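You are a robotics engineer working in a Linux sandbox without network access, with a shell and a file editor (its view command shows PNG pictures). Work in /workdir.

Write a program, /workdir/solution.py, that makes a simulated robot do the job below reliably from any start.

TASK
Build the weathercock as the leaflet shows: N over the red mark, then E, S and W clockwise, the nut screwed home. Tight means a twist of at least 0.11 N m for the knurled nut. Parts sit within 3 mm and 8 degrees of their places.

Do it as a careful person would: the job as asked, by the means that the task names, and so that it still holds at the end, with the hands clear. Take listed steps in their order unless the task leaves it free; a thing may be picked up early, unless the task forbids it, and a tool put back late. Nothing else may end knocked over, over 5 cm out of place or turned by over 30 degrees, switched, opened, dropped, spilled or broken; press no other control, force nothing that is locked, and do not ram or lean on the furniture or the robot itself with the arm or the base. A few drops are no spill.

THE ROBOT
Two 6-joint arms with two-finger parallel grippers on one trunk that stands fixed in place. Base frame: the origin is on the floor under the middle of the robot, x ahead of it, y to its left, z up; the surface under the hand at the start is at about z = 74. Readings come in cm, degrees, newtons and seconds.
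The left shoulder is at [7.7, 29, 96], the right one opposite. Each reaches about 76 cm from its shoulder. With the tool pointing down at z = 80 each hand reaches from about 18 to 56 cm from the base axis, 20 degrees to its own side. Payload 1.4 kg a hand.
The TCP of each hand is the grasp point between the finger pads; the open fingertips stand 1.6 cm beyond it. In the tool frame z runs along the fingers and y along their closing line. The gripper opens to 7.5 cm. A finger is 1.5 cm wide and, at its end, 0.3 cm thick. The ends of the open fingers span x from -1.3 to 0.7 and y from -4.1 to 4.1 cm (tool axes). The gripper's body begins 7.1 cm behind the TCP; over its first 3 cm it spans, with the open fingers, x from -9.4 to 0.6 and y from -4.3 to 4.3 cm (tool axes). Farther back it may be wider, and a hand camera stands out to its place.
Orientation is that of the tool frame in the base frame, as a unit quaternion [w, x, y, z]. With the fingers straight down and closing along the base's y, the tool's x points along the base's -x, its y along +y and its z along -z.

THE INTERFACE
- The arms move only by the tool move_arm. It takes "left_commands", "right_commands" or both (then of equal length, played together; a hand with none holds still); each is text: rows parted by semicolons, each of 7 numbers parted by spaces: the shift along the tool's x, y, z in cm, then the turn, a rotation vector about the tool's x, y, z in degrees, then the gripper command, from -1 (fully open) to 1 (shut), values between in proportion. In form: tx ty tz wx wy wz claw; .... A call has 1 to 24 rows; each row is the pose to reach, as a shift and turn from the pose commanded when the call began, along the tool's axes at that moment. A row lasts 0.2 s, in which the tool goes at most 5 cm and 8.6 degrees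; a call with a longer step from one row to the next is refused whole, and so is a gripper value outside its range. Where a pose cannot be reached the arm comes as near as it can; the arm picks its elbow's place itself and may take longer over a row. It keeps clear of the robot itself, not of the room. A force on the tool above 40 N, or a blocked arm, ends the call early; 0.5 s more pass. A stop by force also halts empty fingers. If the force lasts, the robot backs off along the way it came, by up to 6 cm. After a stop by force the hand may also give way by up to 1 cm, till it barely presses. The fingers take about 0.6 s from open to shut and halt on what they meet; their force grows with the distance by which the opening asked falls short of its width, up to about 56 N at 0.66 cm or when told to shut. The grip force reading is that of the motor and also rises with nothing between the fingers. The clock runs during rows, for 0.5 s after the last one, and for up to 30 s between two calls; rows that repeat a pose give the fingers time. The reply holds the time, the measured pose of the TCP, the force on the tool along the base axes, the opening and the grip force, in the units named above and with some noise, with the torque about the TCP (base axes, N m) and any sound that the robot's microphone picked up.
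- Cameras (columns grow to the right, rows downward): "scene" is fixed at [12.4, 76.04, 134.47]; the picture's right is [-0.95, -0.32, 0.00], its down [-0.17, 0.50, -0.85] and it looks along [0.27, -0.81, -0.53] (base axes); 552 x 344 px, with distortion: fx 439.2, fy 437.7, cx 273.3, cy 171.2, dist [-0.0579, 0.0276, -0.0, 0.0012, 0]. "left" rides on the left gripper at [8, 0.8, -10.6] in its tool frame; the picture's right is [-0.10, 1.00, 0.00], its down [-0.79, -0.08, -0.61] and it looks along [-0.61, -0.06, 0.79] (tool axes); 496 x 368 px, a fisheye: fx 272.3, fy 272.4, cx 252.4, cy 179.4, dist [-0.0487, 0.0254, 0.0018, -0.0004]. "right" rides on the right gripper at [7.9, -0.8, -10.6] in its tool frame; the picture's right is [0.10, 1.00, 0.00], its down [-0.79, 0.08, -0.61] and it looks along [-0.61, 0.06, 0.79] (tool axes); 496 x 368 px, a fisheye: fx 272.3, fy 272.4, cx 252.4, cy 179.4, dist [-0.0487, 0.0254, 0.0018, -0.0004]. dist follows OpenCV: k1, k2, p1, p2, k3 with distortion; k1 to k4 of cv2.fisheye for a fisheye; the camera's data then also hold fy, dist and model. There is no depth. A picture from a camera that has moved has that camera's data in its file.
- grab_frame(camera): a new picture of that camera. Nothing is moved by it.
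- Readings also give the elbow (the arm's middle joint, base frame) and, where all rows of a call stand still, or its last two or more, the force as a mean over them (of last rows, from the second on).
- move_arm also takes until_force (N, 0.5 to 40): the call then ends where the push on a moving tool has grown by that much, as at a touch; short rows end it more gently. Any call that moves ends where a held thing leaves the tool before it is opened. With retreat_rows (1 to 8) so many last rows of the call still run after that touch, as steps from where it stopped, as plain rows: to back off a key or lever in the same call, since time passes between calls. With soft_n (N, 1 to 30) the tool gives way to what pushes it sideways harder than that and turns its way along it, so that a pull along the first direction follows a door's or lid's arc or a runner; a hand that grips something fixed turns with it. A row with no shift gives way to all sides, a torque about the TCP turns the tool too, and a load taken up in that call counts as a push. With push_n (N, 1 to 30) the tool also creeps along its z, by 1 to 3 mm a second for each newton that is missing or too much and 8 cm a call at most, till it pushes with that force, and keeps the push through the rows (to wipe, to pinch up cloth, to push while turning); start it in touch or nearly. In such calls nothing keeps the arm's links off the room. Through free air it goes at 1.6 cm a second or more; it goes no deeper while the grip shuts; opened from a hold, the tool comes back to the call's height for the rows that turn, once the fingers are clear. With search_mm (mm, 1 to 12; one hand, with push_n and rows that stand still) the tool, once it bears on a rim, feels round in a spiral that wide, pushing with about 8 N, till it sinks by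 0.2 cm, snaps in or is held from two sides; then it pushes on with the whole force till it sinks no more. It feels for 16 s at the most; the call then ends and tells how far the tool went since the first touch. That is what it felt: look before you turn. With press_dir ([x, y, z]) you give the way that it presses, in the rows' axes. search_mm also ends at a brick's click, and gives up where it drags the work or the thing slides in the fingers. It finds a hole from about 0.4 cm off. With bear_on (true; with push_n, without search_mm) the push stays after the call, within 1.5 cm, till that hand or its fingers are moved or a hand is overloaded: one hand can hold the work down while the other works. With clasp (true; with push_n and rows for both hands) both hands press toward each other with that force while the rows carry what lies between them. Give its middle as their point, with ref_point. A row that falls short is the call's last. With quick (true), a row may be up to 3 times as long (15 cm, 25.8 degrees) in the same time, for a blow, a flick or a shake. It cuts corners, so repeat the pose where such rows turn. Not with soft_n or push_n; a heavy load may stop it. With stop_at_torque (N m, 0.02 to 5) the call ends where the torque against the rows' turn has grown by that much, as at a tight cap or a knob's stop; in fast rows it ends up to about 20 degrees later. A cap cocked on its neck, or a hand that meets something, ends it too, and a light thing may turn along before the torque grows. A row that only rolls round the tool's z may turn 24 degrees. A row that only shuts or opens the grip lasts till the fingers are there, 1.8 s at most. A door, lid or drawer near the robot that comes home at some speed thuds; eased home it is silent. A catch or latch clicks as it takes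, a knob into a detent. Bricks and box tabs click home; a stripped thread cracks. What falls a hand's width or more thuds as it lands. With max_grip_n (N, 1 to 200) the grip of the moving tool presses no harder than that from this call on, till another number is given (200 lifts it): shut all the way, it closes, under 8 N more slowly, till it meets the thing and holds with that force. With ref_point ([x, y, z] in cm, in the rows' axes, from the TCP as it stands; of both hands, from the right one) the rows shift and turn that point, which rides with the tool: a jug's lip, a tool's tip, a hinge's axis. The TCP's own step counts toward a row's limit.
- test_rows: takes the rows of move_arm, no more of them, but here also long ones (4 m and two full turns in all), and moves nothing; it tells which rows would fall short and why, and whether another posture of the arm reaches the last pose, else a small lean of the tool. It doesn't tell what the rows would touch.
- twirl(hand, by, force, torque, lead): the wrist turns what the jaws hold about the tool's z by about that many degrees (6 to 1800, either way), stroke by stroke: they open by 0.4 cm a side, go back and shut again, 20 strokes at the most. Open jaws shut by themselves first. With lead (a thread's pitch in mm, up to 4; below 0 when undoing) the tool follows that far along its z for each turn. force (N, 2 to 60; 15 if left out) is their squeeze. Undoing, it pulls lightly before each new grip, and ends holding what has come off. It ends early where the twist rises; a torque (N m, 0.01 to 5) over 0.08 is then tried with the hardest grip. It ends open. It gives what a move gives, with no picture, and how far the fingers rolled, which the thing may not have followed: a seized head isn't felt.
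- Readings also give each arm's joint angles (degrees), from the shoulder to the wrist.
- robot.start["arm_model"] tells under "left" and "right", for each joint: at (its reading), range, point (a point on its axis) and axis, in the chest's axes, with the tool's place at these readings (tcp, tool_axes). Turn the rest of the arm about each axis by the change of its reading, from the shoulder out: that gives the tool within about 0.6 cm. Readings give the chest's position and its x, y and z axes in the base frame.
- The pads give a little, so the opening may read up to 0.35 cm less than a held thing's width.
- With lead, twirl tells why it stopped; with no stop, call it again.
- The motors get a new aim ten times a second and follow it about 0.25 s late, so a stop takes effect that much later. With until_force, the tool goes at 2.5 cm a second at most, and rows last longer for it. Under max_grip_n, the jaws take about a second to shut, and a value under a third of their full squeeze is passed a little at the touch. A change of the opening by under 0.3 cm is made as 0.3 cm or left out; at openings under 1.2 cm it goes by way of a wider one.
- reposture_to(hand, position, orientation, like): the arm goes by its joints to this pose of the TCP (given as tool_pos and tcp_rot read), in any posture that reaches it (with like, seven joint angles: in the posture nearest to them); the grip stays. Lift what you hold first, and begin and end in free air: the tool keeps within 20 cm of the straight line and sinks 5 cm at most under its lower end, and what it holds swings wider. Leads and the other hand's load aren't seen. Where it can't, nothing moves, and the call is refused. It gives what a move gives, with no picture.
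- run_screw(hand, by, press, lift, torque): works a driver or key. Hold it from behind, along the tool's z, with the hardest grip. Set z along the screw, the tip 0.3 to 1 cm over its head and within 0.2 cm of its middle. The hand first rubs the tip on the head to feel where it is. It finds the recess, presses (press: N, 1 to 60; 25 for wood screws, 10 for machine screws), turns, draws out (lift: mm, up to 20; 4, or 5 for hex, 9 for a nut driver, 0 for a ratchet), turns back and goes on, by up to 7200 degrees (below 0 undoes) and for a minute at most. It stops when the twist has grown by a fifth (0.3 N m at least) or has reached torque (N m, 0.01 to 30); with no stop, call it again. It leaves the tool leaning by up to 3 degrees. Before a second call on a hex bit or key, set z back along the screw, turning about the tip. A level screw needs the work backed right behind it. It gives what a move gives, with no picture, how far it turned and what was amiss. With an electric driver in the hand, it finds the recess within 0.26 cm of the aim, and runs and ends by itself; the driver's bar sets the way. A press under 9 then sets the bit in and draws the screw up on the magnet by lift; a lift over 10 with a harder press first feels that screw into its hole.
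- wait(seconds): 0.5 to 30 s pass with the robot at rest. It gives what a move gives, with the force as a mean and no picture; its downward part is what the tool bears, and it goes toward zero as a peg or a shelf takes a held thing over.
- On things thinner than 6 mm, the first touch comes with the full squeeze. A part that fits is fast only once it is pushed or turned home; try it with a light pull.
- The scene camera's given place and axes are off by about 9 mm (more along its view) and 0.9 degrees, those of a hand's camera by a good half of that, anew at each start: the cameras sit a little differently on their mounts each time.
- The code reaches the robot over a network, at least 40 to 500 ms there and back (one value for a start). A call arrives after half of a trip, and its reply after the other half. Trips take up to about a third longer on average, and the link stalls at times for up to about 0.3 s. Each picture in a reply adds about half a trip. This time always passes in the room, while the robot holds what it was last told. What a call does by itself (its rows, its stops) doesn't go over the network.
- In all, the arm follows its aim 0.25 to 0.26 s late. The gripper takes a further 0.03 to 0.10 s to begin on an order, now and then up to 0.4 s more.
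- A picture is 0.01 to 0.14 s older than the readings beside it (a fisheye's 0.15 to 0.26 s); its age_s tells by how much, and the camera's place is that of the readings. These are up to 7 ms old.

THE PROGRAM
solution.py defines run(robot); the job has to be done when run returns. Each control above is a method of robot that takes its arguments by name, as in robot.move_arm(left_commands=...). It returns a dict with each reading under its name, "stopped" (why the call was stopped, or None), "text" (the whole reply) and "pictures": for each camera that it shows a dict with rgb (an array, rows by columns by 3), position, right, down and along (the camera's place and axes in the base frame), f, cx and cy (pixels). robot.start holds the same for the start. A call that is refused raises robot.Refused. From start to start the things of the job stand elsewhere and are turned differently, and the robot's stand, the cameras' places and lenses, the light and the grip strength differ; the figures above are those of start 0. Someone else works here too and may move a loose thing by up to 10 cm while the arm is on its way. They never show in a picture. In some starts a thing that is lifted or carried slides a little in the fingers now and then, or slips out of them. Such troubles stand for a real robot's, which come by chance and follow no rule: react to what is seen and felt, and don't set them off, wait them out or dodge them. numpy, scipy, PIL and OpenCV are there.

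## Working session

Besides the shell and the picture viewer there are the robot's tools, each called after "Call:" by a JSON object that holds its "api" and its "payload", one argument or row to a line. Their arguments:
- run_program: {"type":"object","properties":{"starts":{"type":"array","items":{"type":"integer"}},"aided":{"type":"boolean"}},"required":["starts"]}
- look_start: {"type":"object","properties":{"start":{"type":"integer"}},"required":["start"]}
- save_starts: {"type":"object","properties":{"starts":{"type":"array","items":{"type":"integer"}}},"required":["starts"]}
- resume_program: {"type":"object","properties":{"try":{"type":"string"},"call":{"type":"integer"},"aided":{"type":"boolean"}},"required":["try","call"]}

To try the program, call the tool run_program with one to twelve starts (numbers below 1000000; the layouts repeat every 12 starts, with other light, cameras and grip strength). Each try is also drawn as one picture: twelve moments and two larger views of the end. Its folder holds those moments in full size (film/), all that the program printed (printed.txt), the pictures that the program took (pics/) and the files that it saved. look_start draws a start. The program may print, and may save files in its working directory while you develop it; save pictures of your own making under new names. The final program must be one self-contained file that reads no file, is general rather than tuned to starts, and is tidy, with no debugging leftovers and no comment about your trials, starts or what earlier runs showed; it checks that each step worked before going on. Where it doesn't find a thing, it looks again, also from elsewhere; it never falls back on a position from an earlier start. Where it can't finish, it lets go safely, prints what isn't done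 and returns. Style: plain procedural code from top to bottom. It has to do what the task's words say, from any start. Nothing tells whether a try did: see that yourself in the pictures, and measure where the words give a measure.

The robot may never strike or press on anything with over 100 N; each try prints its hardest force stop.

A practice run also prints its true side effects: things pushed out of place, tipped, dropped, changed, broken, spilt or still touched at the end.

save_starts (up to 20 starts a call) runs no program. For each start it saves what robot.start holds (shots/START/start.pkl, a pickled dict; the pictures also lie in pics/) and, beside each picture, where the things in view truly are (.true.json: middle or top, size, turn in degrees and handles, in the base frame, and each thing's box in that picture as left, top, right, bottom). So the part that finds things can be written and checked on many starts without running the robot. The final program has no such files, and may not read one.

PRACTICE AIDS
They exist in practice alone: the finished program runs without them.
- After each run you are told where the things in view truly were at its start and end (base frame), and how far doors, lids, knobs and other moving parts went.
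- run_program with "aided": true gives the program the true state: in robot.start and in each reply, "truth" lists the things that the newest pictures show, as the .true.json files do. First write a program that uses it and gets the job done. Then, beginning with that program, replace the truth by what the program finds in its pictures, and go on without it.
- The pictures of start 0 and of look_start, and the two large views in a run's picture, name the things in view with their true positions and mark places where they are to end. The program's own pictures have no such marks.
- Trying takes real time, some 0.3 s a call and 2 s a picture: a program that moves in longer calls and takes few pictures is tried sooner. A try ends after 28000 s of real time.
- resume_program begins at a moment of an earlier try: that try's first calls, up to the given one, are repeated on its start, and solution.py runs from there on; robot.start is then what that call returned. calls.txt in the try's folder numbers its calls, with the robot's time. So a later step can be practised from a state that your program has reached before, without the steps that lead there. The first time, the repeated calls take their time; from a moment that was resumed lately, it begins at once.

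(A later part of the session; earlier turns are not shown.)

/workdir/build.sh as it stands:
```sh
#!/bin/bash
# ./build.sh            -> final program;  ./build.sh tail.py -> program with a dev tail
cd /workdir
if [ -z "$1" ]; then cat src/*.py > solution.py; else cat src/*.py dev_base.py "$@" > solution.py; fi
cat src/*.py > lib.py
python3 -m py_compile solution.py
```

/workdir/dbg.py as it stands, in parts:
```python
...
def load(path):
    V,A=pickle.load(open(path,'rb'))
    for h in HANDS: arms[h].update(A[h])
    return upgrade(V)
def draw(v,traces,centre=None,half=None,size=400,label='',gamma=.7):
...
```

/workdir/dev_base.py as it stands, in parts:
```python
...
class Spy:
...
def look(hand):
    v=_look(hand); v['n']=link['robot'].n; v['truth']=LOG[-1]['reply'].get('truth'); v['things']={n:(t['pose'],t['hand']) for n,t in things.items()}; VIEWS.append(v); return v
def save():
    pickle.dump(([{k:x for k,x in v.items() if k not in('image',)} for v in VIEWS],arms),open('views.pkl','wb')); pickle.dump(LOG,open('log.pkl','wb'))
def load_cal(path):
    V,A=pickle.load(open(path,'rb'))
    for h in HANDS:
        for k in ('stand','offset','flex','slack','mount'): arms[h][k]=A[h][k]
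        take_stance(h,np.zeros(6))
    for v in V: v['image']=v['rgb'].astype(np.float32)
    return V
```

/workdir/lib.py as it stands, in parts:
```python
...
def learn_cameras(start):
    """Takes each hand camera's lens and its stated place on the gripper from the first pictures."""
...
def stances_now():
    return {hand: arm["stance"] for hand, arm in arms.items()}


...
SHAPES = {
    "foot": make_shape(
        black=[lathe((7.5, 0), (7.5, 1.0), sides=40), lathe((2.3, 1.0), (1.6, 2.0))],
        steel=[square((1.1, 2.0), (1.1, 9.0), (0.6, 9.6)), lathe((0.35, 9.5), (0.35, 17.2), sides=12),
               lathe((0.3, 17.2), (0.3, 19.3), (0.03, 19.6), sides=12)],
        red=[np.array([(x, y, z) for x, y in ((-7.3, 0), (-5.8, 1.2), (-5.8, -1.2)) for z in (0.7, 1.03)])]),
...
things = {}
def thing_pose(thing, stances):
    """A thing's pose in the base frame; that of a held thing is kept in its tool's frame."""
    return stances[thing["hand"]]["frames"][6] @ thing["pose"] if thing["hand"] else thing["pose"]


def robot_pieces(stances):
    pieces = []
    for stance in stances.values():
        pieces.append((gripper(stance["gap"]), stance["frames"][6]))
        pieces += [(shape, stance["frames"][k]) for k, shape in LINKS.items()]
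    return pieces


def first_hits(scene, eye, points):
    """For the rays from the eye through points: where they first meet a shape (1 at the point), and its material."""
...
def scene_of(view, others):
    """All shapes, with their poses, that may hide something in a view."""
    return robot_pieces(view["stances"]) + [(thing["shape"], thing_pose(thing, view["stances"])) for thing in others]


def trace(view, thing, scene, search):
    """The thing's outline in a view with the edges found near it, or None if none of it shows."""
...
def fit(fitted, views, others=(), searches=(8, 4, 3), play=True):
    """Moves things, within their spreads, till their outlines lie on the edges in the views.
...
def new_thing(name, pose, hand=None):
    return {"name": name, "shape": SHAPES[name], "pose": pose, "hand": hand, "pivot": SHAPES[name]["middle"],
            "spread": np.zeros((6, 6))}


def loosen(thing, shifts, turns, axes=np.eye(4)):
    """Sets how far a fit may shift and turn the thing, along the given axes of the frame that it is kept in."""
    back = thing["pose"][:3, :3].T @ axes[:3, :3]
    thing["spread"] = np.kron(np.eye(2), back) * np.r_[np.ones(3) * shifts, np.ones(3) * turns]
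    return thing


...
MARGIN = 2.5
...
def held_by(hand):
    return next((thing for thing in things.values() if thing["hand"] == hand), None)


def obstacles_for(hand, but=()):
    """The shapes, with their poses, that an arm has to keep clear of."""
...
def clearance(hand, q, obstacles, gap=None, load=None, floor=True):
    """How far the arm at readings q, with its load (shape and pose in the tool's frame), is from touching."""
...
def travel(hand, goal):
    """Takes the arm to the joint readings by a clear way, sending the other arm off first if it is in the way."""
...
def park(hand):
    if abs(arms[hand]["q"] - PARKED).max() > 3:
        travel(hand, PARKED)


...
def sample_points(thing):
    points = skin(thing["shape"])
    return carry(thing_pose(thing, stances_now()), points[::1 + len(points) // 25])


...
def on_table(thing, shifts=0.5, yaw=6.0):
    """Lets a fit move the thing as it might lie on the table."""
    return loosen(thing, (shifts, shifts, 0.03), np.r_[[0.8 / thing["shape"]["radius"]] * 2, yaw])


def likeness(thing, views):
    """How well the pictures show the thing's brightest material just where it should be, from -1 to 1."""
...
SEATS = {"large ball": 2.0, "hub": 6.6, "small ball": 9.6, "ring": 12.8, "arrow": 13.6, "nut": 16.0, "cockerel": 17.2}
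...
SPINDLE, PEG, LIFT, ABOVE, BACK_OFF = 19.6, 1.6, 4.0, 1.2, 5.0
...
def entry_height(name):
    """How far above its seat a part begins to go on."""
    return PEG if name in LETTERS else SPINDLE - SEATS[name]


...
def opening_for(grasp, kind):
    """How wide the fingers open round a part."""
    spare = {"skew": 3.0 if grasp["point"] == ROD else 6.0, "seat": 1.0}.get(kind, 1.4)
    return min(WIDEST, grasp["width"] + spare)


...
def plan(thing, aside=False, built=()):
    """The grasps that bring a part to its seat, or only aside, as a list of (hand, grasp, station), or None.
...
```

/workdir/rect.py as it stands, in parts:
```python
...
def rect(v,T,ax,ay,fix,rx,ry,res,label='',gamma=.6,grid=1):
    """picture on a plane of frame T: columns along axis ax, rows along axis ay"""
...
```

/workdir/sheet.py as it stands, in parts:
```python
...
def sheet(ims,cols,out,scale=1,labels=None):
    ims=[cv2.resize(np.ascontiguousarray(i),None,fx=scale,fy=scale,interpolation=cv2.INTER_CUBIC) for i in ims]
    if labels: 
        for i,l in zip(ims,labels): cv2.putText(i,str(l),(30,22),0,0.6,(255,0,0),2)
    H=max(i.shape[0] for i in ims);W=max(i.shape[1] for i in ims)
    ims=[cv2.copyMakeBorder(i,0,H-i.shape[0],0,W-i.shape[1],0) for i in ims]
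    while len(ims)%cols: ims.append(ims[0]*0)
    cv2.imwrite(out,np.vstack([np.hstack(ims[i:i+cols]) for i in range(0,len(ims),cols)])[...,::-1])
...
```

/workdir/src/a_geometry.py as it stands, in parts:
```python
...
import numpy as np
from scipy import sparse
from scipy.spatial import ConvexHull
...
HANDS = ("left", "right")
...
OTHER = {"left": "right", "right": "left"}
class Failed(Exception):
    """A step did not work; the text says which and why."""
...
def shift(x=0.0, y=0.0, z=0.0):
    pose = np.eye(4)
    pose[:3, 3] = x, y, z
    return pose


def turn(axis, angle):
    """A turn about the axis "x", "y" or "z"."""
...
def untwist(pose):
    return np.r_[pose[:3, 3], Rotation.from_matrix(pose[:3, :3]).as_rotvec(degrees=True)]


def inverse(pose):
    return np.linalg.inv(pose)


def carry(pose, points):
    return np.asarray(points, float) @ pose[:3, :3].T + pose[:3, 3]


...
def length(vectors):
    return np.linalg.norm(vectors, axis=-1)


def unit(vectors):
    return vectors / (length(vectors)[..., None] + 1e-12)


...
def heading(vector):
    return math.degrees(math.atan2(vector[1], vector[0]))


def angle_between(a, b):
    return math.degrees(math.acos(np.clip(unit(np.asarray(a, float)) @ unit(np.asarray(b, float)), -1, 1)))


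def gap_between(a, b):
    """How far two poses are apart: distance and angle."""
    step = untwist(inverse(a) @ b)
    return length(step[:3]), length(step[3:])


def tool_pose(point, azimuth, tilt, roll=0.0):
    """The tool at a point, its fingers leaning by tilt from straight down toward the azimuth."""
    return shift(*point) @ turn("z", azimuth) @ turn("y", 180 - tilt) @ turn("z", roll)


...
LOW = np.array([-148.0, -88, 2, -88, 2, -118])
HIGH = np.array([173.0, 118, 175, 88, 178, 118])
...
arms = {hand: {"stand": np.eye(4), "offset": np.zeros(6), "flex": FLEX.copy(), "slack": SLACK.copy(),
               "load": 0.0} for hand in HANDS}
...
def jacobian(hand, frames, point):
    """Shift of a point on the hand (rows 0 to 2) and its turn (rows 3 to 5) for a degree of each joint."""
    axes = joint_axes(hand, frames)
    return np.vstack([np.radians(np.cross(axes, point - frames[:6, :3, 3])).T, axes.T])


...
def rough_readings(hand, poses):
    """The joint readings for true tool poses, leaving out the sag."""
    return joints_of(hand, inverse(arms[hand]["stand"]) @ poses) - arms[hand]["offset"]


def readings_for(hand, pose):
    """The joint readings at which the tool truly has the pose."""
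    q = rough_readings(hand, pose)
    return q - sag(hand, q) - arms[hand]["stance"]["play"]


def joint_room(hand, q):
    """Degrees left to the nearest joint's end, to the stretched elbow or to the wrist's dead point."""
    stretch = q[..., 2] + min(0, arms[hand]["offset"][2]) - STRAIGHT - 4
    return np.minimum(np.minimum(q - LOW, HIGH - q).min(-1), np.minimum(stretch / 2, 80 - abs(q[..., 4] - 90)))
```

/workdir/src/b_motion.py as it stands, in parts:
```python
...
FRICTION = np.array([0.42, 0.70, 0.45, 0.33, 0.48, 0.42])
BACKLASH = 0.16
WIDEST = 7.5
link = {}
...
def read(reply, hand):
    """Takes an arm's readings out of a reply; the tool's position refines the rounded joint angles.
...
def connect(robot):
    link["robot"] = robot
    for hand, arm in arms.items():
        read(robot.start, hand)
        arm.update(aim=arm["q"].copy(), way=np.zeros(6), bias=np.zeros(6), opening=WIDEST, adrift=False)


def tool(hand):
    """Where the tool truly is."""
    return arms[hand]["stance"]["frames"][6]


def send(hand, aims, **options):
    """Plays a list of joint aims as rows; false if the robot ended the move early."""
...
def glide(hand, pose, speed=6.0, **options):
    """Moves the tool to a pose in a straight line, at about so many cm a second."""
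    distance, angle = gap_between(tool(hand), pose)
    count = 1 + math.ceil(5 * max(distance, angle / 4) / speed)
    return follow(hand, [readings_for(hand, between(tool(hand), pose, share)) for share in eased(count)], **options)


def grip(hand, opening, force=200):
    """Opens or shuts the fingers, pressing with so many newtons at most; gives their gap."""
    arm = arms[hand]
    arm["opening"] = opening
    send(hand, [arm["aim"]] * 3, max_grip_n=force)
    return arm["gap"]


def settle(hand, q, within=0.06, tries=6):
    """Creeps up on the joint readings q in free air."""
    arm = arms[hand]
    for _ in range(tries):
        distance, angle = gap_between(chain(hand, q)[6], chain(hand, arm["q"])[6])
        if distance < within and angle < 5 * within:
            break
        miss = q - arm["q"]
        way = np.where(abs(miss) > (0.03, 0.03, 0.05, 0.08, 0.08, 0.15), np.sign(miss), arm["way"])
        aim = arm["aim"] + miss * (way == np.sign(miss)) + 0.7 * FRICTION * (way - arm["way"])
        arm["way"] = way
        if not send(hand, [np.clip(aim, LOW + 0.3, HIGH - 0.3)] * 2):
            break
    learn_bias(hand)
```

```bash
cd /workdir && cat e6.py | head -50; cat a.txt; cat runs/010_start0/calls.txt | head -8; ls runs | tail -5; cat start0/pics/000_scene.true.json | head -c 1500
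```

```text
def camera_pose(h,target,direction,dist,spin,px):
    r=to_rays(arms[h]['lens'],px); R=Rotation.align_vectors([direction],[r])[0].as_matrix(); R=Rotation.from_rotvec(direction*spin,degrees=True).as_matrix()@R
    C=shift(*(target-direction*dist)); C[:3,:3]=R; return C@inverse(arms[h]['mount'])
def cloud(h,q):
    F=true_chain(h,q); return np.vstack([np.linspace(F[2][:3,3],F[3][:3,3],8),F[4:6,:3,3],carry(F[6],[[0,3,0],[0,-3,0],[-4,3,-8],[-4,-3,-8],[8,0,-10],[3,0,-12]])])
def run(robot):
    connect(robot); learn_cameras(robot.start); import os; print(os.getcwd(),os.cpu_count(),os.path.exists('/workdir/runs')); load_cal('/workdir/runs/008_start0/views.pkl')
    rng=np.random.default_rng(0)
    for a,b in (('left','right'),('right','left')):
        s=SIDE[a]; goq(b,PARK)
        for n,(p,az,tilt,roll) in enumerate([((38,8,96),-40,30,0),((38,8,96),-40,30,80),((38,8,96),-40,30,-100),((40,6,96),-70,75,0),((40,6,96),-70,75,90),((40,6,96),-70,75,-90),((42,6,96),10,70,90),((42,6,96),10,70,-60),((42,6,96),10,70,0)] if a=='left' else [((38,8,96),-40,30,0),((40,6,96),-70,75,90),((42,6,96),10,70,-60)]):
            T=tool_pose((p[0],p[1]*s,p[2]),az*s,tilt,roll*s); q=readings_for(a,T)
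            if joint_room(a,q)<1: print('skip',p,az,tilt,roll,q); continue
            if length(cloud(a,q)[:,None]-cloud(b,arms[b]['q'])).min()<22: goq(b,PARK*[.3,1,1,1,1,1])
            goq(a,q,94.8); T=tool(a); target=carry(T,[-1,0,-6]); c=[]
            for _ in range(8000):
                d=unit(rng.normal(size=3)); 
                if d[2]>.05: continue
                qq=readings_for(b,camera_pose(b,target,d,28,rng.uniform(-180,180),(252,105)))
                if joint_room(b,qq)>4 and qq[1]>-40 and lowest(b,qq)>94.8 and tool(b)[0,3]<62 and length(cloud(a,q)[:,None]-cloud(b,qq)).min()>9: c.append((d,qq))
            print(len(c))
            if not c: continue
            for w in ([1,0,0],[-1,0,0],[0,0,-1]):
                d,qq=max(c,key=lambda x:x[0]@w-abs(x[1]-arms[b]['q']).max()/500)
                if min(length(cloud(a,q)[:,None]-cloud(b,arms[b]['q']+(qq-arms[b]['q'])*t)).min() for t in np.linspace(0,1,12))<8: goq(b,PARK*[.3,1,1,1,1,1])
                if min(length(cloud(a,q)[:,None]-cloud(b,arms[b]['q']+(qq-arms[b]['q'])*t)).min() for t in np.linspace(0,1,12))<8: continue
                goq(b,qq,94.8); snap(b,'other')
            goq(b,np.r_[arms[b]['q'][0]-25,arms[b]['q'][1:]])
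        goq(b,PARK); goq(a,POSES[0])
        for g in (7.5,5,2.5,1,0,7.5):
            arms[a]['opening']=g; send(a,[arms[a]['aim']]*4); snap(a,'grip')
        goq(a,PARK); save()
layout 3
  large  5s r start t58 az49 p2.3 c0.8 r37 > r seat t58 az1 p2.3 c0.8 r38
  hub    6s l start t52 az29 p2.4 c3.0 r46 > l seat t52 az-29 p2.4 c3.0 r43
  N      2s NONE
  E      4s l start t36 az-50 p2.2 c3.5 r31 > l rest(back 27,-2) t36 az-104 p2.2 c3.5 r48 > r rest(back 27,-2) t0 az-104 p2.2 c1.3 r37 > r seat t90 az5 p2.2 c1.3 r23
  S      3s l skew6 t48 az-49 p3.0 c4.0 r21 > l rest(back 43,21) t48 az58 p3.0 c4.0 r24 > l rest(back 43,21) t12 az-122 p2.2 c3.5 r15 > l seat t90 az-73 p2.2 c3.5 r16
  W      2s r skew8 t49 az130 p3.0 c4.0 r31 > r rest(end 28,-20) t46 az90^ p3.0 c4.0 r36 > r rest(end 28,-20) t26 az180^ p0.8 c3.0 r31 > r seat t64 az91 p0.8 c3.0 r20
1 5.6 s move_arm
2 6.8 s move_arm
3 11.4 s move_arm
4 11.8 s grab_frame
5 17.6 s move_arm
6 19.2 s move_arm
7 19.6 s grab_frame
8 25.6 s move_arm
011_start4
011_start6
011_start7
011_start8
011_start9cat: start0/pics/000_scene.true.json: No such file or directory
```

```bash
cd /workdir && python3 - <<'E'
import re
p='src/b_motion.py'; s=open(p).read()
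i=s.index('def settle(')
s=s[:i]+'''def creep(hand, pose, point=(0, 0, 0), slack=(0.02, 0.3), **options):
    """One small step that brings a point of the tool to where the pose has it, reversing as few joints as it can."""
    arm, scale = arms[hand], np.repeat(slack, 3)
    here = carry(tool(hand), point)
    miss = np.r_[carry(pose, point) - here, untwist(pose @ inverse(tool(hand)))[3:]] / scale
    moves = jacobian(hand, arm["stance"]["frames"], here) / scale[:, None]
    risk = (REVERSAL * length(moves.T)) ** 2
    trials = [(way, *optimize.nnls(moves * way, miss)) for way in np.array(list(itertools.product((-1, 1), repeat=6)))]
    way, steps, _ = min(trials, key=lambda trial: trial[2] ** 2 + risk @ (trial[0] != arm["way"]))
    slack_swing = max(0.0, BACKLASH - way[0] * (arm["motor"][0] - arm["q"][0])) * (steps[0] > 0)
    aim = arm["aim"] + way * (steps + 0.75 * FRICTION * abs(way - arm["way"]) + np.r_[slack_swing, np.zeros(5)])
    arm["way"] = way
    return send(hand, [np.clip(aim, LOW + 0.3, HIGH - 0.3)] * 2, **options)


def settle(hand, pose, point=(0, 0, 0), within=0.05, tries=5):
    """Creeps up on a pose in free air; gives how far the point is still off."""
    for attempt in range(tries + 1):
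        off = length(carry(pose, point) - carry(tool(hand), point))
        if attempt == tries or off < within and gap_between(pose, tool(hand))[1] < 1 or not creep(hand, pose, point):
            return off


'''
s=s.replace('BACKLASH = 0.16\n','REVERSAL = np.array([0.15, 0.12, 0.12, 0.15, 0.15, 0.15])\nBACKLASH = 0.16\n')
open(p,'w').write(s)
p='src/a_geometry.py'; s=open(p).read()
s=s.replace('from scipy import sparse','from scipy import optimize, sparse'); open(p,'w').write(s)
E
cat > src/k_looking.py <<'E'
# ---------------------------------------------------------------- looking closely

def viewpoints(hand, target, distances):
    """Tool poses all round a point that have it in the picture, well clear of the fingers."""
    cameras = [tool_pose(target, azimuth, tilt, roll) @ shift(0, 0, -distance) @ turn("x", -14) @ inverse(arms[hand]["mount"])
               for azimuth in range(0, 360, 20) for tilt in (12, 30, 45, 60, 72) for roll in range(0, 360, 45)
               for distance in distances]
    return np.array(cameras)


def observe(hand, points, eyes=(), shun=(), distances=(16, 20, 25, 32), across=None):
    """Takes the hand's camera to where it shows the points well, from another side than the eyes; gives the view.

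    The arm keeps away from the shapes in shun as well. With across it looks as squarely onto that plane as it can.
    """
    target, held = points.mean(0), held_by(hand)
    poses = viewpoints(hand, target, distances)
    readings = rough_readings(hand, poses)
    rays = (poses @ arms[hand]["mount"])[:, :3, 3] - target
    costs = length(rays) + abs(readings - arms[hand]["q"]).max(1) / 15
    for eye in eyes:
        costs *= 1 + 1.5 * (unit(rays) @ unit(eye - target)) ** 2
    if across is not None:
        costs *= 1.6 - abs(unit(rays) @ across)
    obstacles, found = obstacles_for(hand) + list(shun), []
    scene = robot_pieces({OTHER[hand]: arms[OTHER[hand]]["stance"]}) + [
        (thing["shape"], thing_pose(thing, stances_now())) for thing in things.values() if thing["hand"] != hand]
    for k in np.argsort(costs):
        if len(found) > 40 or found and costs[k] > min(found)[0]:
            break
        if joint_room(hand, readings[k]) > 4 and clearance(
                hand, readings[k], obstacles, load=held and (held["shape"], held["pose"])) > MARGIN + 0.5:
            shown = np.mean(first_hits(scene, target + rays[k], points)[0] > 1 - 0.4 / length(rays[k]))
            found.append((costs[k] / (0.25 + shown), k))
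    if not found:
        raise Failed("the %s camera finds no place to look from" % hand)
    travel(hand, readings[min(found)[1]])
    return look(hand)


E
cat > src/l_handling.py <<'E'
# ---------------------------------------------------------------- picking up and putting down

def approach(hand, pose, speed=6.0):
    if not glide(hand, pose, speed):
        raise Failed("the %s hand was stopped" % hand)


def pick_up(thing, hand, grasp, station):
    arm = arms[hand]
    relative = inverse(thing["pose"]) @ station["pose"] @ grasp["pose"]
    arm["opening"] = opening_for(grasp, station["kind"])
    views = []
    for back in (BACK_OFF, 2.0):
        pose = thing["pose"] @ relative @ shift(0, 0, -back)
        approach(hand, pose) if views else travel(hand, readings_for(hand, pose))
        views.append(look(hand))
        before = thing["pose"]
        fit([on_table(thing, 0.2, 3)], views, things.values())
        print("  seen", back, untwist(thing["pose"] @ inverse(before))[3:], carry(thing["pose"], thing["pivot"]) - carry(before, thing["pivot"]), "support %.2f like %.2f" % (thing["support"], likeness(thing, views[-1:])), thing["showed"], arm["stance"]["play"])
    pose = thing["pose"] @ relative
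    approach(hand, pose, 3.0)
    print("  off", untwist(inverse(pose) @ tool(hand)), settle(hand, pose, within=0.08))
    gap = grip(hand, 0.0)
    print("  gap", gap, grasp["width"], arm["reply"][hand + "_gripper_force"], untwist(inverse(pose) @ tool(hand)))
    held = inverse(tool(hand)) @ pose @ inverse(grasp["pose"])
    thing.update(hand=hand, grasp=grasp, pose=shift(0, -carry(held, grasp["point"])[1], 0) @ held)
    approach(hand, shift(0, 0, LIFT) @ tool(hand))
    before = thing["pose"]
    fit([loosen(thing, (0.15, 0.05, 0.15), 2)], [look(hand)], things.values(), play=False)
    print("  in hand", untwist(thing["pose"] @ inverse(before)), "support %.2f" % thing["support"], thing["showed"], arm["gap"])


def let_go(thing, kind):
    hand = thing["hand"]
    thing.update(pose=thing_pose(thing, stances_now()), hand=None)
    grip(hand, opening_for(thing["grasp"], kind))
    approach(hand, tool(hand) @ shift(0, 0, -BACK_OFF), 4.0)


def thread_on(thing, hand, grasp, station):
    name, seat = thing["name"], station["pose"]
    rise = entry_height(name)
    travel(hand, readings_for(hand, shift(0, 0, rise + ABOVE) @ seat @ inverse(thing["pose"])))
    own = look(hand)
    points = np.vstack([sample_points(thing), carry(seat, [(0, 0, rise - z) for z in np.linspace(0, 2, 20)])])
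    shun = [(shape, shift(0, 0, -down) @ pose) for shape, pose in robot_pieces({hand: arms[hand]["stance"]}) for down in (0, (rise + ABOVE) / 2, rise + ABOVE)]
    side = observe(OTHER[hand], points, [own["camera"][:3, 3]], shun)
    before, foot = thing["pose"], things["foot"]["pose"]
    fit([loosen(thing, 0.15, 2), on_table(things["foot"], 0.08, 0.5)], [own, side], things.values())
    print("  in hand", untwist(thing["pose"] @ inverse(before)), "support %.2f %.2f" % (thing["support"], things["foot"]["support"]), "foot", untwist(inverse(foot) @ things["foot"]["pose"]), own["stances"][hand]["play"])
    seat = things["foot"]["pose"] @ inverse(foot) @ seat
    point = thing["pose"][:3, 3]
    for height in (rise + 0.3, rise - 1.0, 9.9 - SEATS[name], 8.5 - SEATS[name], 0.0):
        if height < 0:
            continue
        pose = shift(0, 0, height) @ seat @ inverse(thing["pose"])
        approach(hand, pose, 3.0)
        print("  at", height, thing_pose(thing, stances_now())[:3, 3] - seat[:3, 3] - (0, 0, height), gap_between(pose, tool(hand))[1], arms[hand]["reply"][hand + "_contact_force"])
        if height > rise:
            print("   settled", settle(hand, pose, point))
            look(hand), look(OTHER[hand])
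    look(hand), look(OTHER[hand])
    let_go(thing, "seat")
    thing.update(pose=seat, built=True)
    views = [look(hand), look(OTHER[hand])]
    fit([loosen(thing, (0.05, 0.05, 0.3), (0.5, 0.5, 2))], views, things.values())
    print("  seated", untwist(inverse(seat) @ thing["pose"]), thing["support"], likeness(thing, views))
    park(OTHER[hand])


E
cat >> dev_base.py <<'E'
def load_start(s):
    import glob
    V=load_cal((glob.glob(f'/workdir/runs/010_start{s}/views.pkl')+glob.glob(f'/workdir/runs/011_start{s}/views.pkl'))[0])
    things.update({n:new_thing(n,T) for n,T in pickle.load(open(f'/workdir/v/found{s}.pkl','rb')).items()}); return V
def start_number(): return int(os.getcwd().split('start')[-1].split('_')[0])
def checkpoint(label):
    n=link['robot'].n+link.get('base',0); print('CHECKPOINT',label,n,flush=True)
    pickle.dump((n,arms,{k:{a:b for a,b in t.items() if a!='shape'} for k,t in things.items()}),open(f'cp_{n}.pkl','wb'))
def restore(path):
    n,A,T=pickle.load(open(path,'rb')); link['base']=n
    for h in HANDS: arms[h].update(A[h])
    things.clear(); things.update({k:{**t,'shape':SHAPES[k]} for k,t in T.items()})
def describe(h,g,st):
    T=st['pose']@g['pose']; z=T[:3,2]; q=rough_readings(h,T)
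    return '%s %s%s t%.0f az%.0f%s p%.1f c%.1f r%.0f'%(h[0],st['kind'],('(%s %.0f,%.0f)'%(st['group'][0],*st['pose'][:2,3])) if st['kind']=='rest' else '%.0f'%st['cost'] if st['cost'] else '',angle_between(z,(0,0,-1)),heading(z),'^' if T[2,0]>.1 else '',g['point'][0] or g['point'][2],g['cost'],joint_room(h,q))
E
cat > d_a.py <<'E'
def run(robot):
    connect(Spy(robot)); learn_cameras(robot.start); load_start(start_number())
    try:
        for name in ('large ball','hub'):
            steps=plan(things[name]); print(name,[describe(*x) for x in steps])
            pick_up(things[name],*steps[0]); checkpoint('picked')
            steps=plan(things[name]); print(name,[describe(*x) for x in steps])
            thread_on(things[name],*steps[0]); checkpoint('on')
    finally: save()
E
./build.sh d_a.py; cat a.txt
```

```text
layout 3
  large  5s r start t58 az49 p2.3 c0.8 r37 > r seat t58 az1 p2.3 c0.8 r38
  hub    6s l start t52 az29 p2.4 c3.0 r46 > l seat t52 az-29 p2.4 c3.0 r43
  N      2s NONE
  E      4s l start t36 az-50 p2.2 c3.5 r31 > l rest(back 27,-2) t36 az-104 p2.2 c3.5 r48 > r rest(back 27,-2) t0 az-104 p2.2 c1.3 r37 > r seat t90 az5 p2.2 c1.3 r23
  S      3s l skew6 t48 az-49 p3.0 c4.0 r21 > l rest(back 43,21) t48 az58 p3.0 c4.0 r24 > l rest(back 43,21) t12 az-122 p2.2 c3.5 r15 > l seat t90 az-73 p2.2 c3.5 r16
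  W      2s r skew8 t49 az130 p3.0 c4.0 r31 > r rest(end 28,-20) t46 az90^ p3.0 c4.0 r36 > r rest(end 28,-20) t26 az180^ p0.8 c3.0 r31 > r seat t64 az91 p0.8 c3.0 r20
  small  2s l start t54 az-82 p1.6 c0.2 r52 > l seat t54 az-39 p1.6 c0.2 r43
  ring   1s r start t52 az27 p0.5 c3.0 r38 > r seat t52 az31 p0.5 c3.0 r38
  arrow  3s r start t56 az96 p1.2 c3.0 r13 > r seat t56 az-24 p1.2 c3.0 r18
  nut    1s l start t54 az-79 p0.7 c3.0 r43 > l seat t54 az-29 p0.7 c3.0 r41
  cocke  6s r start t59 az26 p5.2 c0.0 r40 > r rest(base 28,14) t59 az90 p5.2 c0.0 r50 > l rest(base 28,14) t57 az-90 p5.2 c0.0 r24 > l seat t56 az-69 p5.2 c0.0 r31
layout 4
  large  2s r start t58 az50 p2.3 c0.8 r49 > r seat t58 az2 p2.3 c0.8 r43
  hub    2s l start t56 az-26 p2.4 c3.0 r42 > l seat t56 az-18 p2.4 c3.0 r40
  N      2s l start t0 az-104 p2.2 c1.3 r13 > l rest(back 30,-3) t0 az58 p2.2 c1.3 r34 > r rest(back 30,-3) t16 az58 p3.0 c4.0 r48 > r seat t90 az80 p3.0 c4.0 r10
  E      2s l start t52 az58 p4.0 c5.5 r12 > l rest(back 28,-12) t52 az-86 p4.0 c5.5 r44 > r rest(back 28,-12) t0 az-86 p2.2 c1.3 r50 > r seat t90 az6 p2.2 c1.3 r16
  S      4s r start t0 az-43 p2.2 c1.3 r27 > r rest(back 26,-5) t0 az130 p2.2 c1.3 r31 > l rest(back 26,-5) t4 az-50 p2.2 c1.3 r30 > l seat t90 az-80 p2.2 c1.3 r17
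  W      1s NONE
  small  1s r start t50 az-70 p1.6 c0.2 r37 > r seat t50 az42 p1.6 c0.2 r39
  ring   1s r start t54 az41 p0.5 c3.0 r43 > r seat t54 az42 p0.5 c3.0 r41
  arrow  0s r start t40 az-20 p1.2 c0.8 r36 > r seat t40 az67 p1.2 c0.8 r24
  nut    0s r start t54 az39 p0.7 c3.0 r49 > r seat t54 az32 p0.7 c3.0 r40
  cocke  1s r skew17 t65 az-54 p5.2 c0.2 r7 > r rest(base 39,13) t65 az18 p5.2 c0.2 r41 > l rest(base 39,13) t57 az18 p5.2 c0.0 r31 > l seat t56 az-68 p5.2 c0.0 r27
layout 5
  large  3s l start t58 az-79 p2.3 c0.8 r26 > l seat t58 az-12 p2.3 c0.8 r48
  hub    2s l start t52 az41 p2.4 c3.0 r34 > l seat t52 az-12 p2.4 c3.0 r44
  N      2s l start t0 az109 p2.2 c1.3 r29 > l rest(back 30,-3) t0 az58 p2.2 c1.3 r34 > r rest(back 30,-3) t20 az58 p3.0 c4.0 r45 > r seat t90 az72 p3.0 c4.0 r21
  E      1s l start t52 az-7 p2.2 c3.5 r27 > l rest(back 28,-18) t52 az-86 p2.2 c3.5 r49 > r rest(back 28,-18) t20 az94 p3.0 c4.0 r36 > r seat t90 az22 p3.0 c4.0 r3
  S      1s l start t52 az21 p3.0 c4.0 r3 > l rest(back 40,23) t52 az58 p3.0 c4.0 r19 > l rest(back 40,23) t20 az-122 p3.0 c4.0 r11 > l seat t90 az-68 p3.0 c4.0 r8
  W      1s l skew8 t44 az-70 p3.0 c4.0 r23 > l rest(end 28,28) t50 az90^ p3.0 c4.0 r36 > l rest(end 28,28) t58 az-90^ p4.0 c3.3 r36 > l seat t90 az30 p4.0 c3.3 r8
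  small  2s l start t46 az-90 p1.6 c0.2 r41 > l seat t46 az-32 p1.6 c0.2 r38
  ring   0s l start t54 az-48 p0.5 c3.0 r49 > l seat t54 az-32 p0.5 c3.0 r42
  arrow  0s l start t56 az-43 p2.1 c4.8 r19 > l seat t56 az48 p2.1 c4.8 r20
  nut    0s l start t54 az-70 p0.7 c3.0 r49 > l seat t54 az-12 p0.7 c3.0 r42
```

Call:
{"api": "run_program", "payload": {
  "starts": [0],
  "aided": true
}}

```text
start 0: the program ran to its end; ended at 154 s after 75 calls; force stops 0; side effects: none; picture: runs/012_start0/film.png
truly, at the start (base frame, cm): large copper ball middle [54.5, 34.2, 76.3], turned -177.0 degrees; compass hub middle [29.0, -3.4, 75.5], turned -35.0 degrees; north arm middle [60.9, 13.8, 74.6], turned 27.0 degrees; east arm middle [44.9, 14.4, 74.6], turned -1.0 degrees; south arm middle [34.9, 16.6, 74.6], turned -29.0 degrees; west arm middle [43.0, -3.2, 74.6], turned -67.0 degrees; small copper ball middle [47.5, -29.6, 75.6], turned 73.0 degrees; bearing ring middle [55.6, -23.0, 74.4], turned -138.0 degrees; wind arrow middle [27.9, -21.9, 75.2], turned 45.0 degrees; copper cockerel middle [64.9, -26.6, 79.1], turned -64.0 degrees; knurled nut middle [59.1, -15.2, 74.6], turned -43.0 degrees; weathercock foot middle [54.0, -4.0, 83.8], turned -90.0 degrees
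truly, at the end (base frame, cm): large copper ball middle [54.0, -4.1, 78.7], turned -179.0 degrees; compass hub middle [54.0, -4.0, 82.5], turned -3.0 degrees; north arm middle [60.9, 13.8, 74.6], turned 27.0 degrees; east arm middle [44.9, 14.4, 74.6], turned -1.0 degrees; south arm middle [34.9, 16.6, 74.6], turned -29.0 degrees; west arm middle [43.0, -3.2, 74.6], turned -67.0 degrees; small copper ball middle [47.5, -29.6, 75.6], turned 73.0 degrees; bearing ring middle [55.6, -23.0, 74.4], turned -138.0 degrees; wind arrow middle [27.9, -21.9, 75.2], turned 45.0 degrees; copper cockerel middle [64.9, -26.6, 79.1], turned -64.0 degrees; knurled nut middle [59.1, -15.2, 74.6], turned -43.0 degrees; weathercock foot middle [54.0, -4.0, 83.8], turned -90.0 degrees; leaflet middle [81.8, -5.8, 87.3], turned -87.0 degrees
large ball ['l start t58 az-30 p2.3 c0.8 r44', 'l seat t58 az-42 p2.3 c0.8 r41']
  seen 5.0 [0.01 0.01 1.83] [-0.18  0.01  0.01] support 0.80 like 0.79 116 [ 0.01  0.03  0.01  0.02  0.01 -0.  ]
  seen 2.0 [-0.02 -0.01  1.4 ] [0.01 0.13 0.01] support 0.82 like 0.45 263 [ 0.15 -0.02  0.01  0.01 -0.04  0.03]
  off [ 0.08  0.27 -0.15 -0.14 -0.04 -0.04] 0.06636431295787631
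  gap 5.16 5.2 55.4 [ 0.03 -0.02  0.07 -0.2   0.17 -0.41]
  in hand [ 0.01 -0.01  0.01 -0.76  1.84  0.51] support 0.70 164 5.16
CHECKPOINT picked 11
large ball ['l seat t60 az-33 p2.3 c0.8 r42']
  in hand [-0.09  0.03  0.19  1.3  -0.25 -0.13] support 0.69 0.79 foot [-0.13  0.08  0.02  0.02 -0.01  0.1 ] [ 0.06  0.04  0.   -0.02 -0.01 -0.  ]
  at 17.900000000000002 [ 0.04  0.16 -0.3 ] 0.5092719402324889 [4.8, -2.0, -0.9]
   settled 0.11579996382789345
  at 16.6 [0.   0.07 0.19] 0.5823591976330469 [0.0, 0.0, -0.1]
  at 7.9 [-0.01  0.16  0.2 ] 0.5784520492036648 [-0.1, 0.5, 0.8]
  at 6.5 [-0.11  0.08  0.2 ] 0.37190917988152733 [-0.8, -0.9, 0.7]
  at 0.0 [0.05 0.05 0.33] 0.5265932163666514 [-2.1, 3.0, 1.9]
  seated [-0.1   0.01  0.5  -0.03  0.   -1.07] 0.7032201624592362 0.8995471297322605
CHECKPOINT on 36
hub ['l start t60 az-97 p2.4 c3.0 r35', 'l seat t60 az-62 p2.4 c3.0 r39']
  seen 5.0 [ 0.06 -0.07  0.42] [ 0.16  0.03 -0.01] support 0.78 like 0.89 246 [ 0.03 -0.01  0.    0.   -0.02  0.03]
  seen 2.0 [ 0.05 -0.08 -0.29] [ 0.03  0.03 -0.01] support 0.78 like 0.89 453 [ 0.01 -0.03 -0.02 -0.01 -0.02  0.02]
  off [ 0.09  0.02 -0.03  0.03 -0.16  0.4 ] 0.09215943236432746
  gap 2.66 2.6 55.8 [ 0.09  0.03  0.02 -0.18  0.53 -0.04]
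  in hand [-0.   -0.02  0.01 -0.77  0.9  -0.33] support 0.74 182 2.66
CHECKPOINT picked 49
hub ['l seat t60 az-63 p2.4 c3.0 r39']
  in hand [-0.04 -0.06  0.05 -0.85 -0.67 -0.63] support 0.75 0.87 foot [-0.02  0.05  0.    0.02  0.03  0.06] [ 0.12  0.02 -0.   -0.02 -0.02  0.01]
  at 13.300000000000002 [-0.24  0.08 -0.73] 1.0811860375532811 [-1.7, -0.3, -1.8]
   settled 0.06745994688232823
  at 12.000000000000002 [-0.22  0.19 -0.67] 0.7804615309132313 [-0.3, 1.3, -0.6]
  at 3.3000000000000007 [-0.1   0.06 -0.14] 0.5214063740249475 [1.5, 0.1, -0.7]
  at 1.9000000000000004 [ 0.02 -0.05  0.09] 0.6614817227556352 [0.2, -1.4, -1.4]
  at 0.0 [ 0.08 -0.19  0.96] 1.5429179432686555 [-2.6, 1.4, 2.7]
  seated [ 0.05 -0.04  0.31 -0.07  0.1  -1.51] 0.8014523341008079 0.9415735308060755
CHECKPOINT on 75
```

View /workdir/runs/012_start0/film.png

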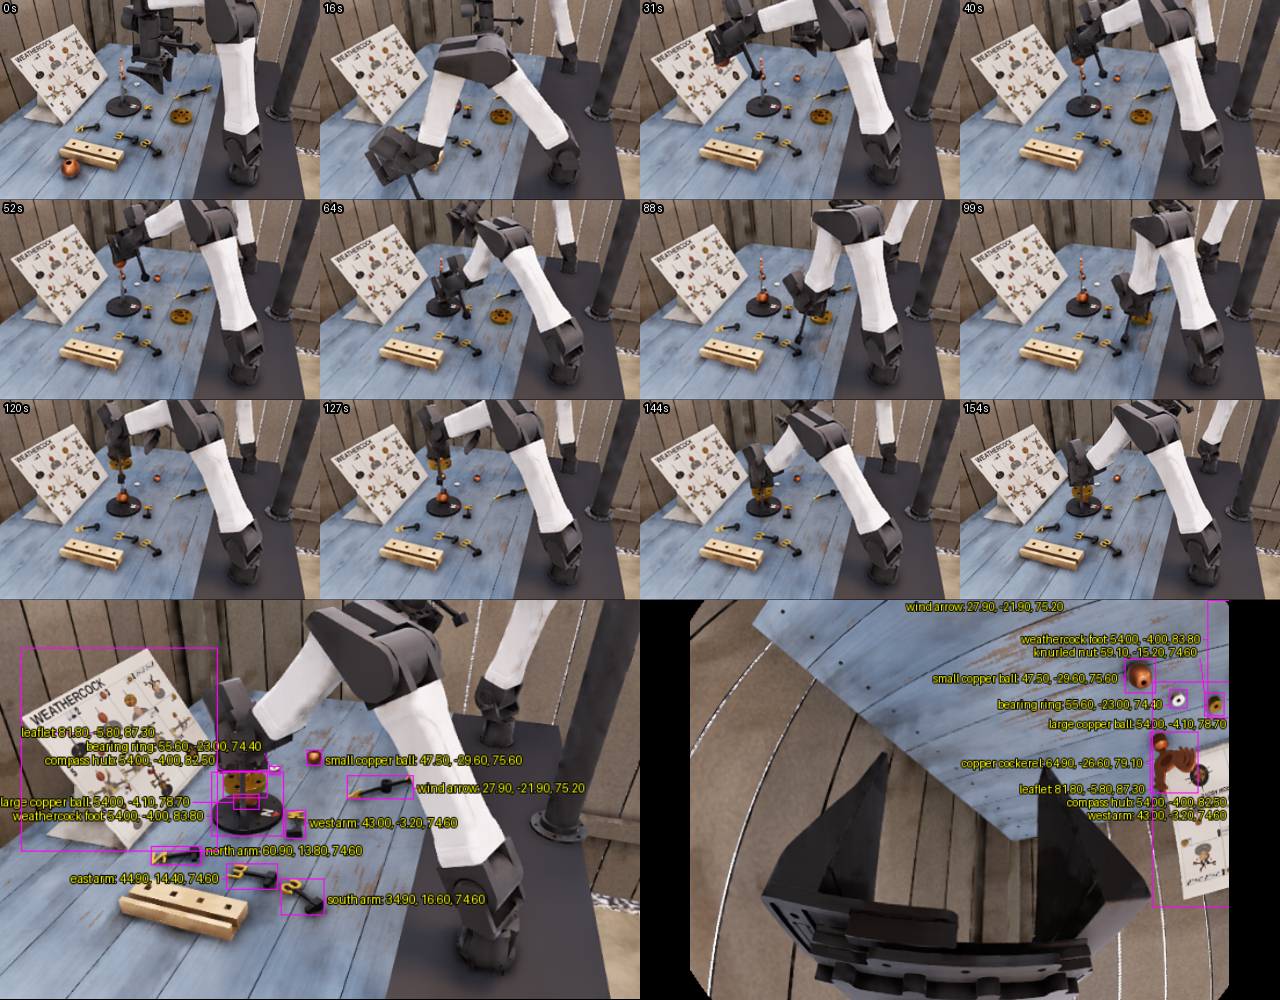

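```bash
cd /workdir; cat sheet.py; ls runs/012_start0 runs/012_start0/film | tr '\n' ' '; tail -n 24 a.txt | grep -E "layout|NONE"
```

```text
import pickle,sys,numpy as np,cv2
def sheet(ims,cols,out,scale=1,labels=None):
    ims=[cv2.resize(np.ascontiguousarray(i),None,fx=scale,fy=scale,interpolation=cv2.INTER_CUBIC) for i in ims]
    if labels: 
        for i,l in zip(ims,labels): cv2.putText(i,str(l),(30,22),0,0.6,(255,0,0),2)
    H=max(i.shape[0] for i in ims);W=max(i.shape[1] for i in ims)
    ims=[cv2.copyMakeBorder(i,0,H-i.shape[0],0,W-i.shape[1],0) for i in ims]
    while len(ims)%cols: ims.append(ims[0]*0)
    cv2.imwrite(out,np.vstack([np.hstack(ims[i:i+cols]) for i in range(0,len(ims),cols)])[...,::-1])
def pics(run): return [e for e in pickle.load(open(run+'/log.pkl','rb')) if e['kind']=='pic']
if __name__=='__main__':
    P=pics(sys.argv[1]); idx=eval(sys.argv[2]); cols=int(sys.argv[3]); sc=float(sys.argv[4])
    sheet([P[i]['pic']['rgb'][::-1,::-1] if P[i]['h']!='scene' else P[i]['pic']['rgb'] for i in idx],cols,'v/a.png',sc,[f"{i} {P[i]['tag']}" for i in idx])
runs/012_start0: calls.txt cp_11.pkl cp_36.pkl cp_49.pkl cp_75.pkl film film.png log.pkl pics printed.txt solution.py views.pkl  runs/012_start0/film: 00_0s.png 01_16s.png 02_31s.png 03_40s.png 04_52s.png 05_64s.png 06_88s.png 07_99s.png 08_120s.png 09_127s.png 10_144s.png 11_154s.png layout 8
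layout 11
  N      1s NONE
```

```bash
cd /workdir && cat >> dbg.py <<'E'
def restage(v):
    things.clear(); things.update({n:new_thing(n,T,h) for n,(T,h) in v['things'].items()})
def shots(run,idx,name,half=6,size=400,cols=4,names=None,offset=(0,0,0),outline_=True):
    V=load(f'runs/{run}/views.pkl') if isinstance(run,str) else run; ims=[]
    for i in idx:
        v=V[i]; restage(v); t=things[name]; c=carry(thing_pose(t,v['stances']),t['pivot']+offset)
        sc=scene_of(v,things.values())
        tr=[trace(v,things[n],sc,3) for n in (names if names is not None else [name])]
        ims.append(draw(v,tr,c,half,size,'%d n%d %s'%(i,v['n'],v['hand'])))
    sheet(ims,cols,'v/a.png')
E
python3 - <<'E'
from dbg import *
V=load('runs/012_start0/views.pkl'); print([(i,v['n'],v['hand'][0]) for i,v in enumerate(V)])
ims=[]
for i,c in ((3,17.5),(4,17.5),(4,4),(7,3),(8,3),(14,17),(15,17),(15,5)):
    v=V[i]; restage(v); sc=scene_of(v,things.values())
    ims.append(draw(v,[trace(v,things['foot'],sc,3)],carry(things['foot']['pose'],(0,0,c)),4.5,380,str(i)))
sheet(ims,4,'v/a.png')
E
```

```text
[(0, 3, 'l'), (1, 5, 'l'), (2, 11, 'l'), (3, 14, 'l'), (4, 16, 'r'), (5, 23, 'l'), (6, 24, 'r'), (7, 29, 'l'), (8, 30, 'r'), (9, 33, 'l'), (10, 34, 'r'), (11, 38, 'l'), (12, 40, 'l'), (13, 49, 'l'), (14, 52, 'l'), (15, 55, 'r'), (16, 62, 'l'), (17, 63, 'r'), (18, 68, 'l'), (19, 69, 'r'), (20, 72, 'l'), (21, 73, 'r')]
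```

View /workdir/v/a.png

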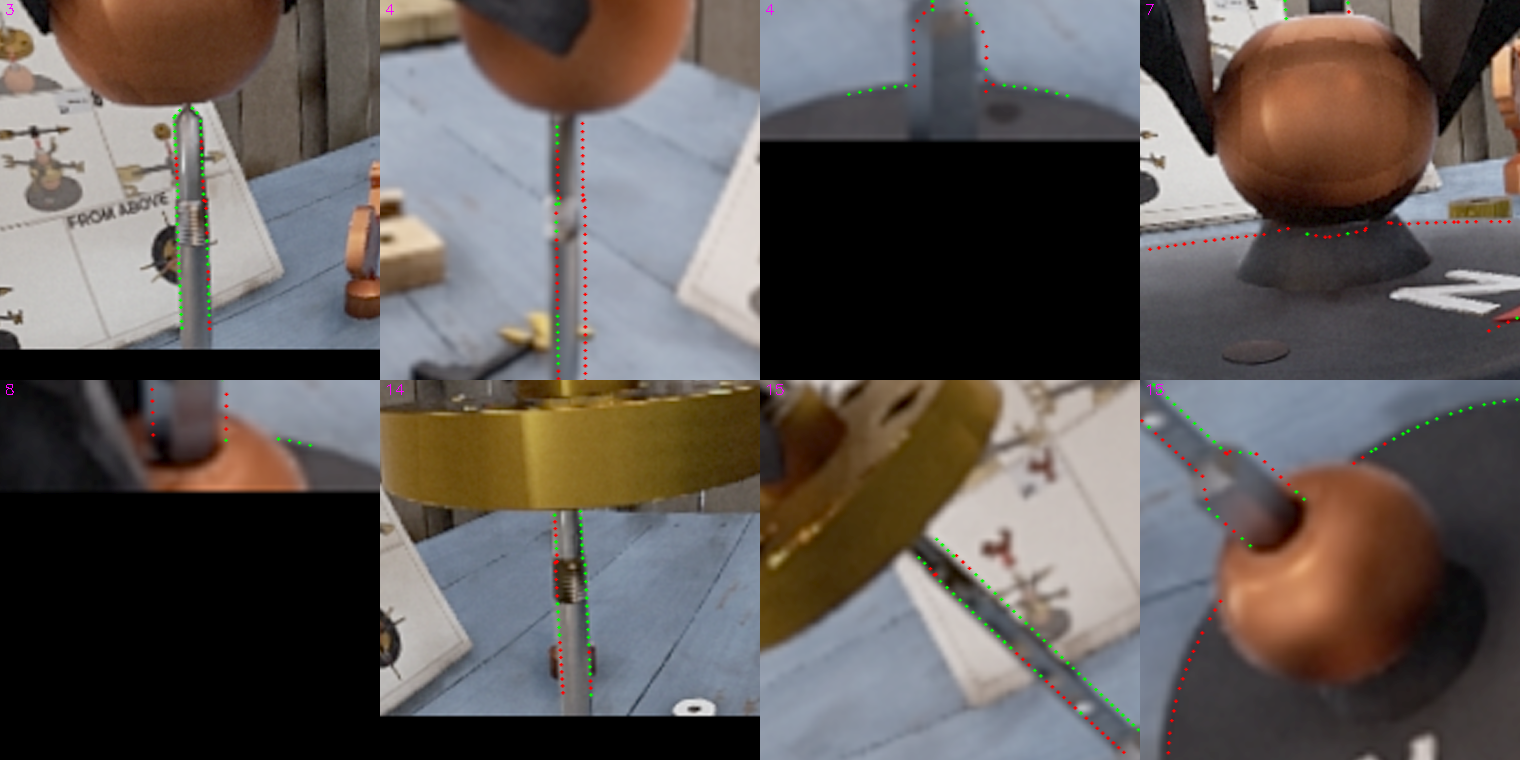

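```bash
cd /workdir && cat tune.py; sed -n 1,40p rect.py
```

```text
from dbg import *
import lib,time
DATA={}
def data(s):
    if s not in DATA:
        V=load(cal_path(s)); DATA[s]=(V,{h:dict(arms[h]) for h in HANDS},pickle.load(open(f'v/found{s}.pkl','rb')))
    V,A,P=DATA[s]
    for h in HANDS: arms[h].update(A[h])
    things.clear(); things.update({n:new_thing(n,T) for n,T in P.items()})
    return V
def tune(build,p,steps,cases,passes=3,refit=True):
    """cases: list of (activate,thing,views,others)"""
    def score(p):
        sh=build(**p); tot=[]
        for act,t,vs,others in cases:
            t['shape']=sh; tr=[f for v in vs if (f:=trace(v,t,scene_of(v,others)+[(sh,thing_pose(t,v['stances']))],3))]
            if tr: tot.append(support(tr))
        return np.mean(tot)
    for k in range(passes):
        sh=build(**p)
        for act,t,vs,others in cases: act(); t['shape']=sh; fit([t],vs,others,(5,3,3),False)
        s0=score(p); print(k,round(s0,4),{a:round(float(b),3) for a,b in p.items()})
        for n,d in steps.items():
            a=score({**p,n:p[n]-d}); b=score({**p,n:p[n]+d}); c=a+b-2*s0
            m=np.clip((a-b)/2/c,-1.5,1.5) if c<-1e-5 else 1.5*np.sign(b-a)
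            p[n]+=m*d; s0=score(p)
    print(round(s0,4),{a:round(float(b),3) for a,b in p.items()}); return p
if __name__=='__main__':
    def build(w,x,z,z0): return make_shape(white=[plate(w,(0,z0),(0.1,z0),(x,z),(x+.1,z))])
    cases=[];out=[]
    for s in (0,6):
        V=data(s); t=new_thing('leaflet',things['foot']['pose']@shift(18,-2 if s==0 else 3,0)); t['shape']=build(42,19,26.8,0); loosen(t,(3,3,.04),(.3,.3,8))
        vs=best_views(t,V,10); tr=fit([t],vs,[],(30,20,12,6,3),False); print(t['support'],untwist(t['pose']))
        cases.append((lambda s=s:data(s),t,vs,[]))
    p=tune(build,dict(w=42,x=19,z=26.8,z0=0.),dict(w=.4,x=.25,z=.25,z0=.15),cases,5)
    for act,t,vs,_ in cases:
        act(); tr=fit([t],vs,[],(4,3),False); out+=[draw(v,tr,size=500) for v in vs[:3]]; print(untwist(inverse(things['foot']['pose'])@t['pose']))
    sheet(out,3,'v/a.png')
from lib import *
import pickle
from sheet import sheet
np.set_printoptions(precision=2,suppress=True,linewidth=200)
def load(run):
    V,A=pickle.load(open(run+'/views.pkl','rb'))
    for h in HANDS: arms[h].update(A[h])
    return V
def rect(v,T,ax,ay,fix,rx,ry,res,label='',gamma=.6,grid=1):
    """picture on a plane of frame T: columns along axis ax, rows along axis ay"""
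    a=np.arange(rx[0],rx[1],res); b=np.arange(ry[0],ry[1],res); P=np.full((len(b),len(a),3),float(fix)); P[...,ax]=a[None]; P[...,ay]=b[:,None]
    im=cv2.remap(v['rgb'],project(v,carry(T,P)).astype(np.float32),None,cv2.INTER_CUBIC); im=(255*(im/255.)**gamma).astype(np.uint8); o=im.copy()
    for x in np.arange(np.ceil(rx[0]/grid)*grid,rx[1],grid):
        c=int(round((x-rx[0])/res)); cv2.line(o,(c,0),(c,len(b)),(255,0,0) if round(x/grid)%5==0 else (0,255,0),1)
    for y in np.arange(np.ceil(ry[0]/grid)*grid,ry[1],grid):
        c=int(round((y-ry[0])/res)); cv2.line(o,(0,c),(len(a),c),(255,0,0) if round(y/grid)%5==0 else (0,255,0),1)
    im=cv2.addWeighted(im,.8,o,.2,0)
    for x in np.arange(np.ceil(rx[0]/grid/5)*5*grid,rx[1],5*grid): cv2.putText(im,'%g'%x,(int((x-rx[0])/res),len(b)-4),0,.45,(255,0,0))
    for y in np.arange(np.ceil(ry[0]/grid/5)*5*grid,ry[1],5*grid): cv2.putText(im,'%g'%y,(2,int((y-ry[0])/res)),0,.45,(255,0,0))
    cv2.putText(im,label,(30,14),0,.5,(255,0,0)); return im
def old_views(run):
    from sheet import pics
    out=[]
    L=pickle.load(open(run+'/log.pkl','rb'))
    for h in HANDS: arms[h].pop('swing',None)
    for e in L:
        read(e['r'])
        if e['kind']=='pic' and e['h']!='scene':
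            h=e['h']; v=dict(hand=h,rgb=e['pic']['rgb'],q=arms[h]['q'].copy(),lens=arms[h]['lens'],play=np.zeros(6),tag=e['tag'],state={k:(arms[k]['q'].copy(),arms[k]['gap']) for k in HANDS}); place_view(v); out.append(v)
    return out
from layouts import layout
GAUGE=shift(-1.0,-.72,0)@about((54,-4,74),turn('z',-.9))
def truth_pose(t): return GAUGE@shift(*t['centre'])@turn('z',t['yaw'])
def best(V,p,n,w=None):
    def cost(v):
        px=project(v,np.array(p)); e=v['camera'][:3,3]-p
        ok=(40<px[0]<455) and 30<px[1]<(135 if abs(px[0]-250)<190 and abs(px[0]-240)>45 else 260) and carry(inverse(v['camera']),p)[2]>0
        return length(e)/(abs(unit(e)@w)+.01 if w is not None else 1)+1000*(not ok)
    return sorted(range(len(V)),key=lambda i:cost(V[i]))[:n]
```

```bash
cd /workdir && cat >> dbg.py <<'E'
def profile(v,T,rx,rz,res=.02,label=''):
    from rect import rect
    e=carry(inverse(T),v['camera'][:3,3]); T2=T@turn('z',heading(e)+90)
    return rect(v,T2@turn('x',180),0,2,0,rx,(-rz[1],-rz[0]),res,label)
E
python3 - <<'E'
from dbg import *
V=load('runs/012_start0/views.pkl'); restage(V[-1]); F=things['foot']['pose']
sheet([profile(V[3],F,(-2,2),(13,21)),profile(V[14],F,(-2,2),(13,21)),profile(V[7],F,(-4,4),(0,8)),profile(V[9],F,(-4,4),(4,12)),profile(V[20],F,(-5,5),(4,12))],5,'v/a.png')
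import cv2
a=[profile(V[3],F,(-2,2),(13,21),.0125),profile(V[7],F,(-3.2,3.2),(0,8),.0125),profile(V[9],F,(-2,2),(5,13),.0125),profile(V[20],F,(-2,4.5),(5,13),.0125)]
cv2.imwrite('v/a.png',np.hstack(a)[...,::-1])
E
```

```text
(no output)
```

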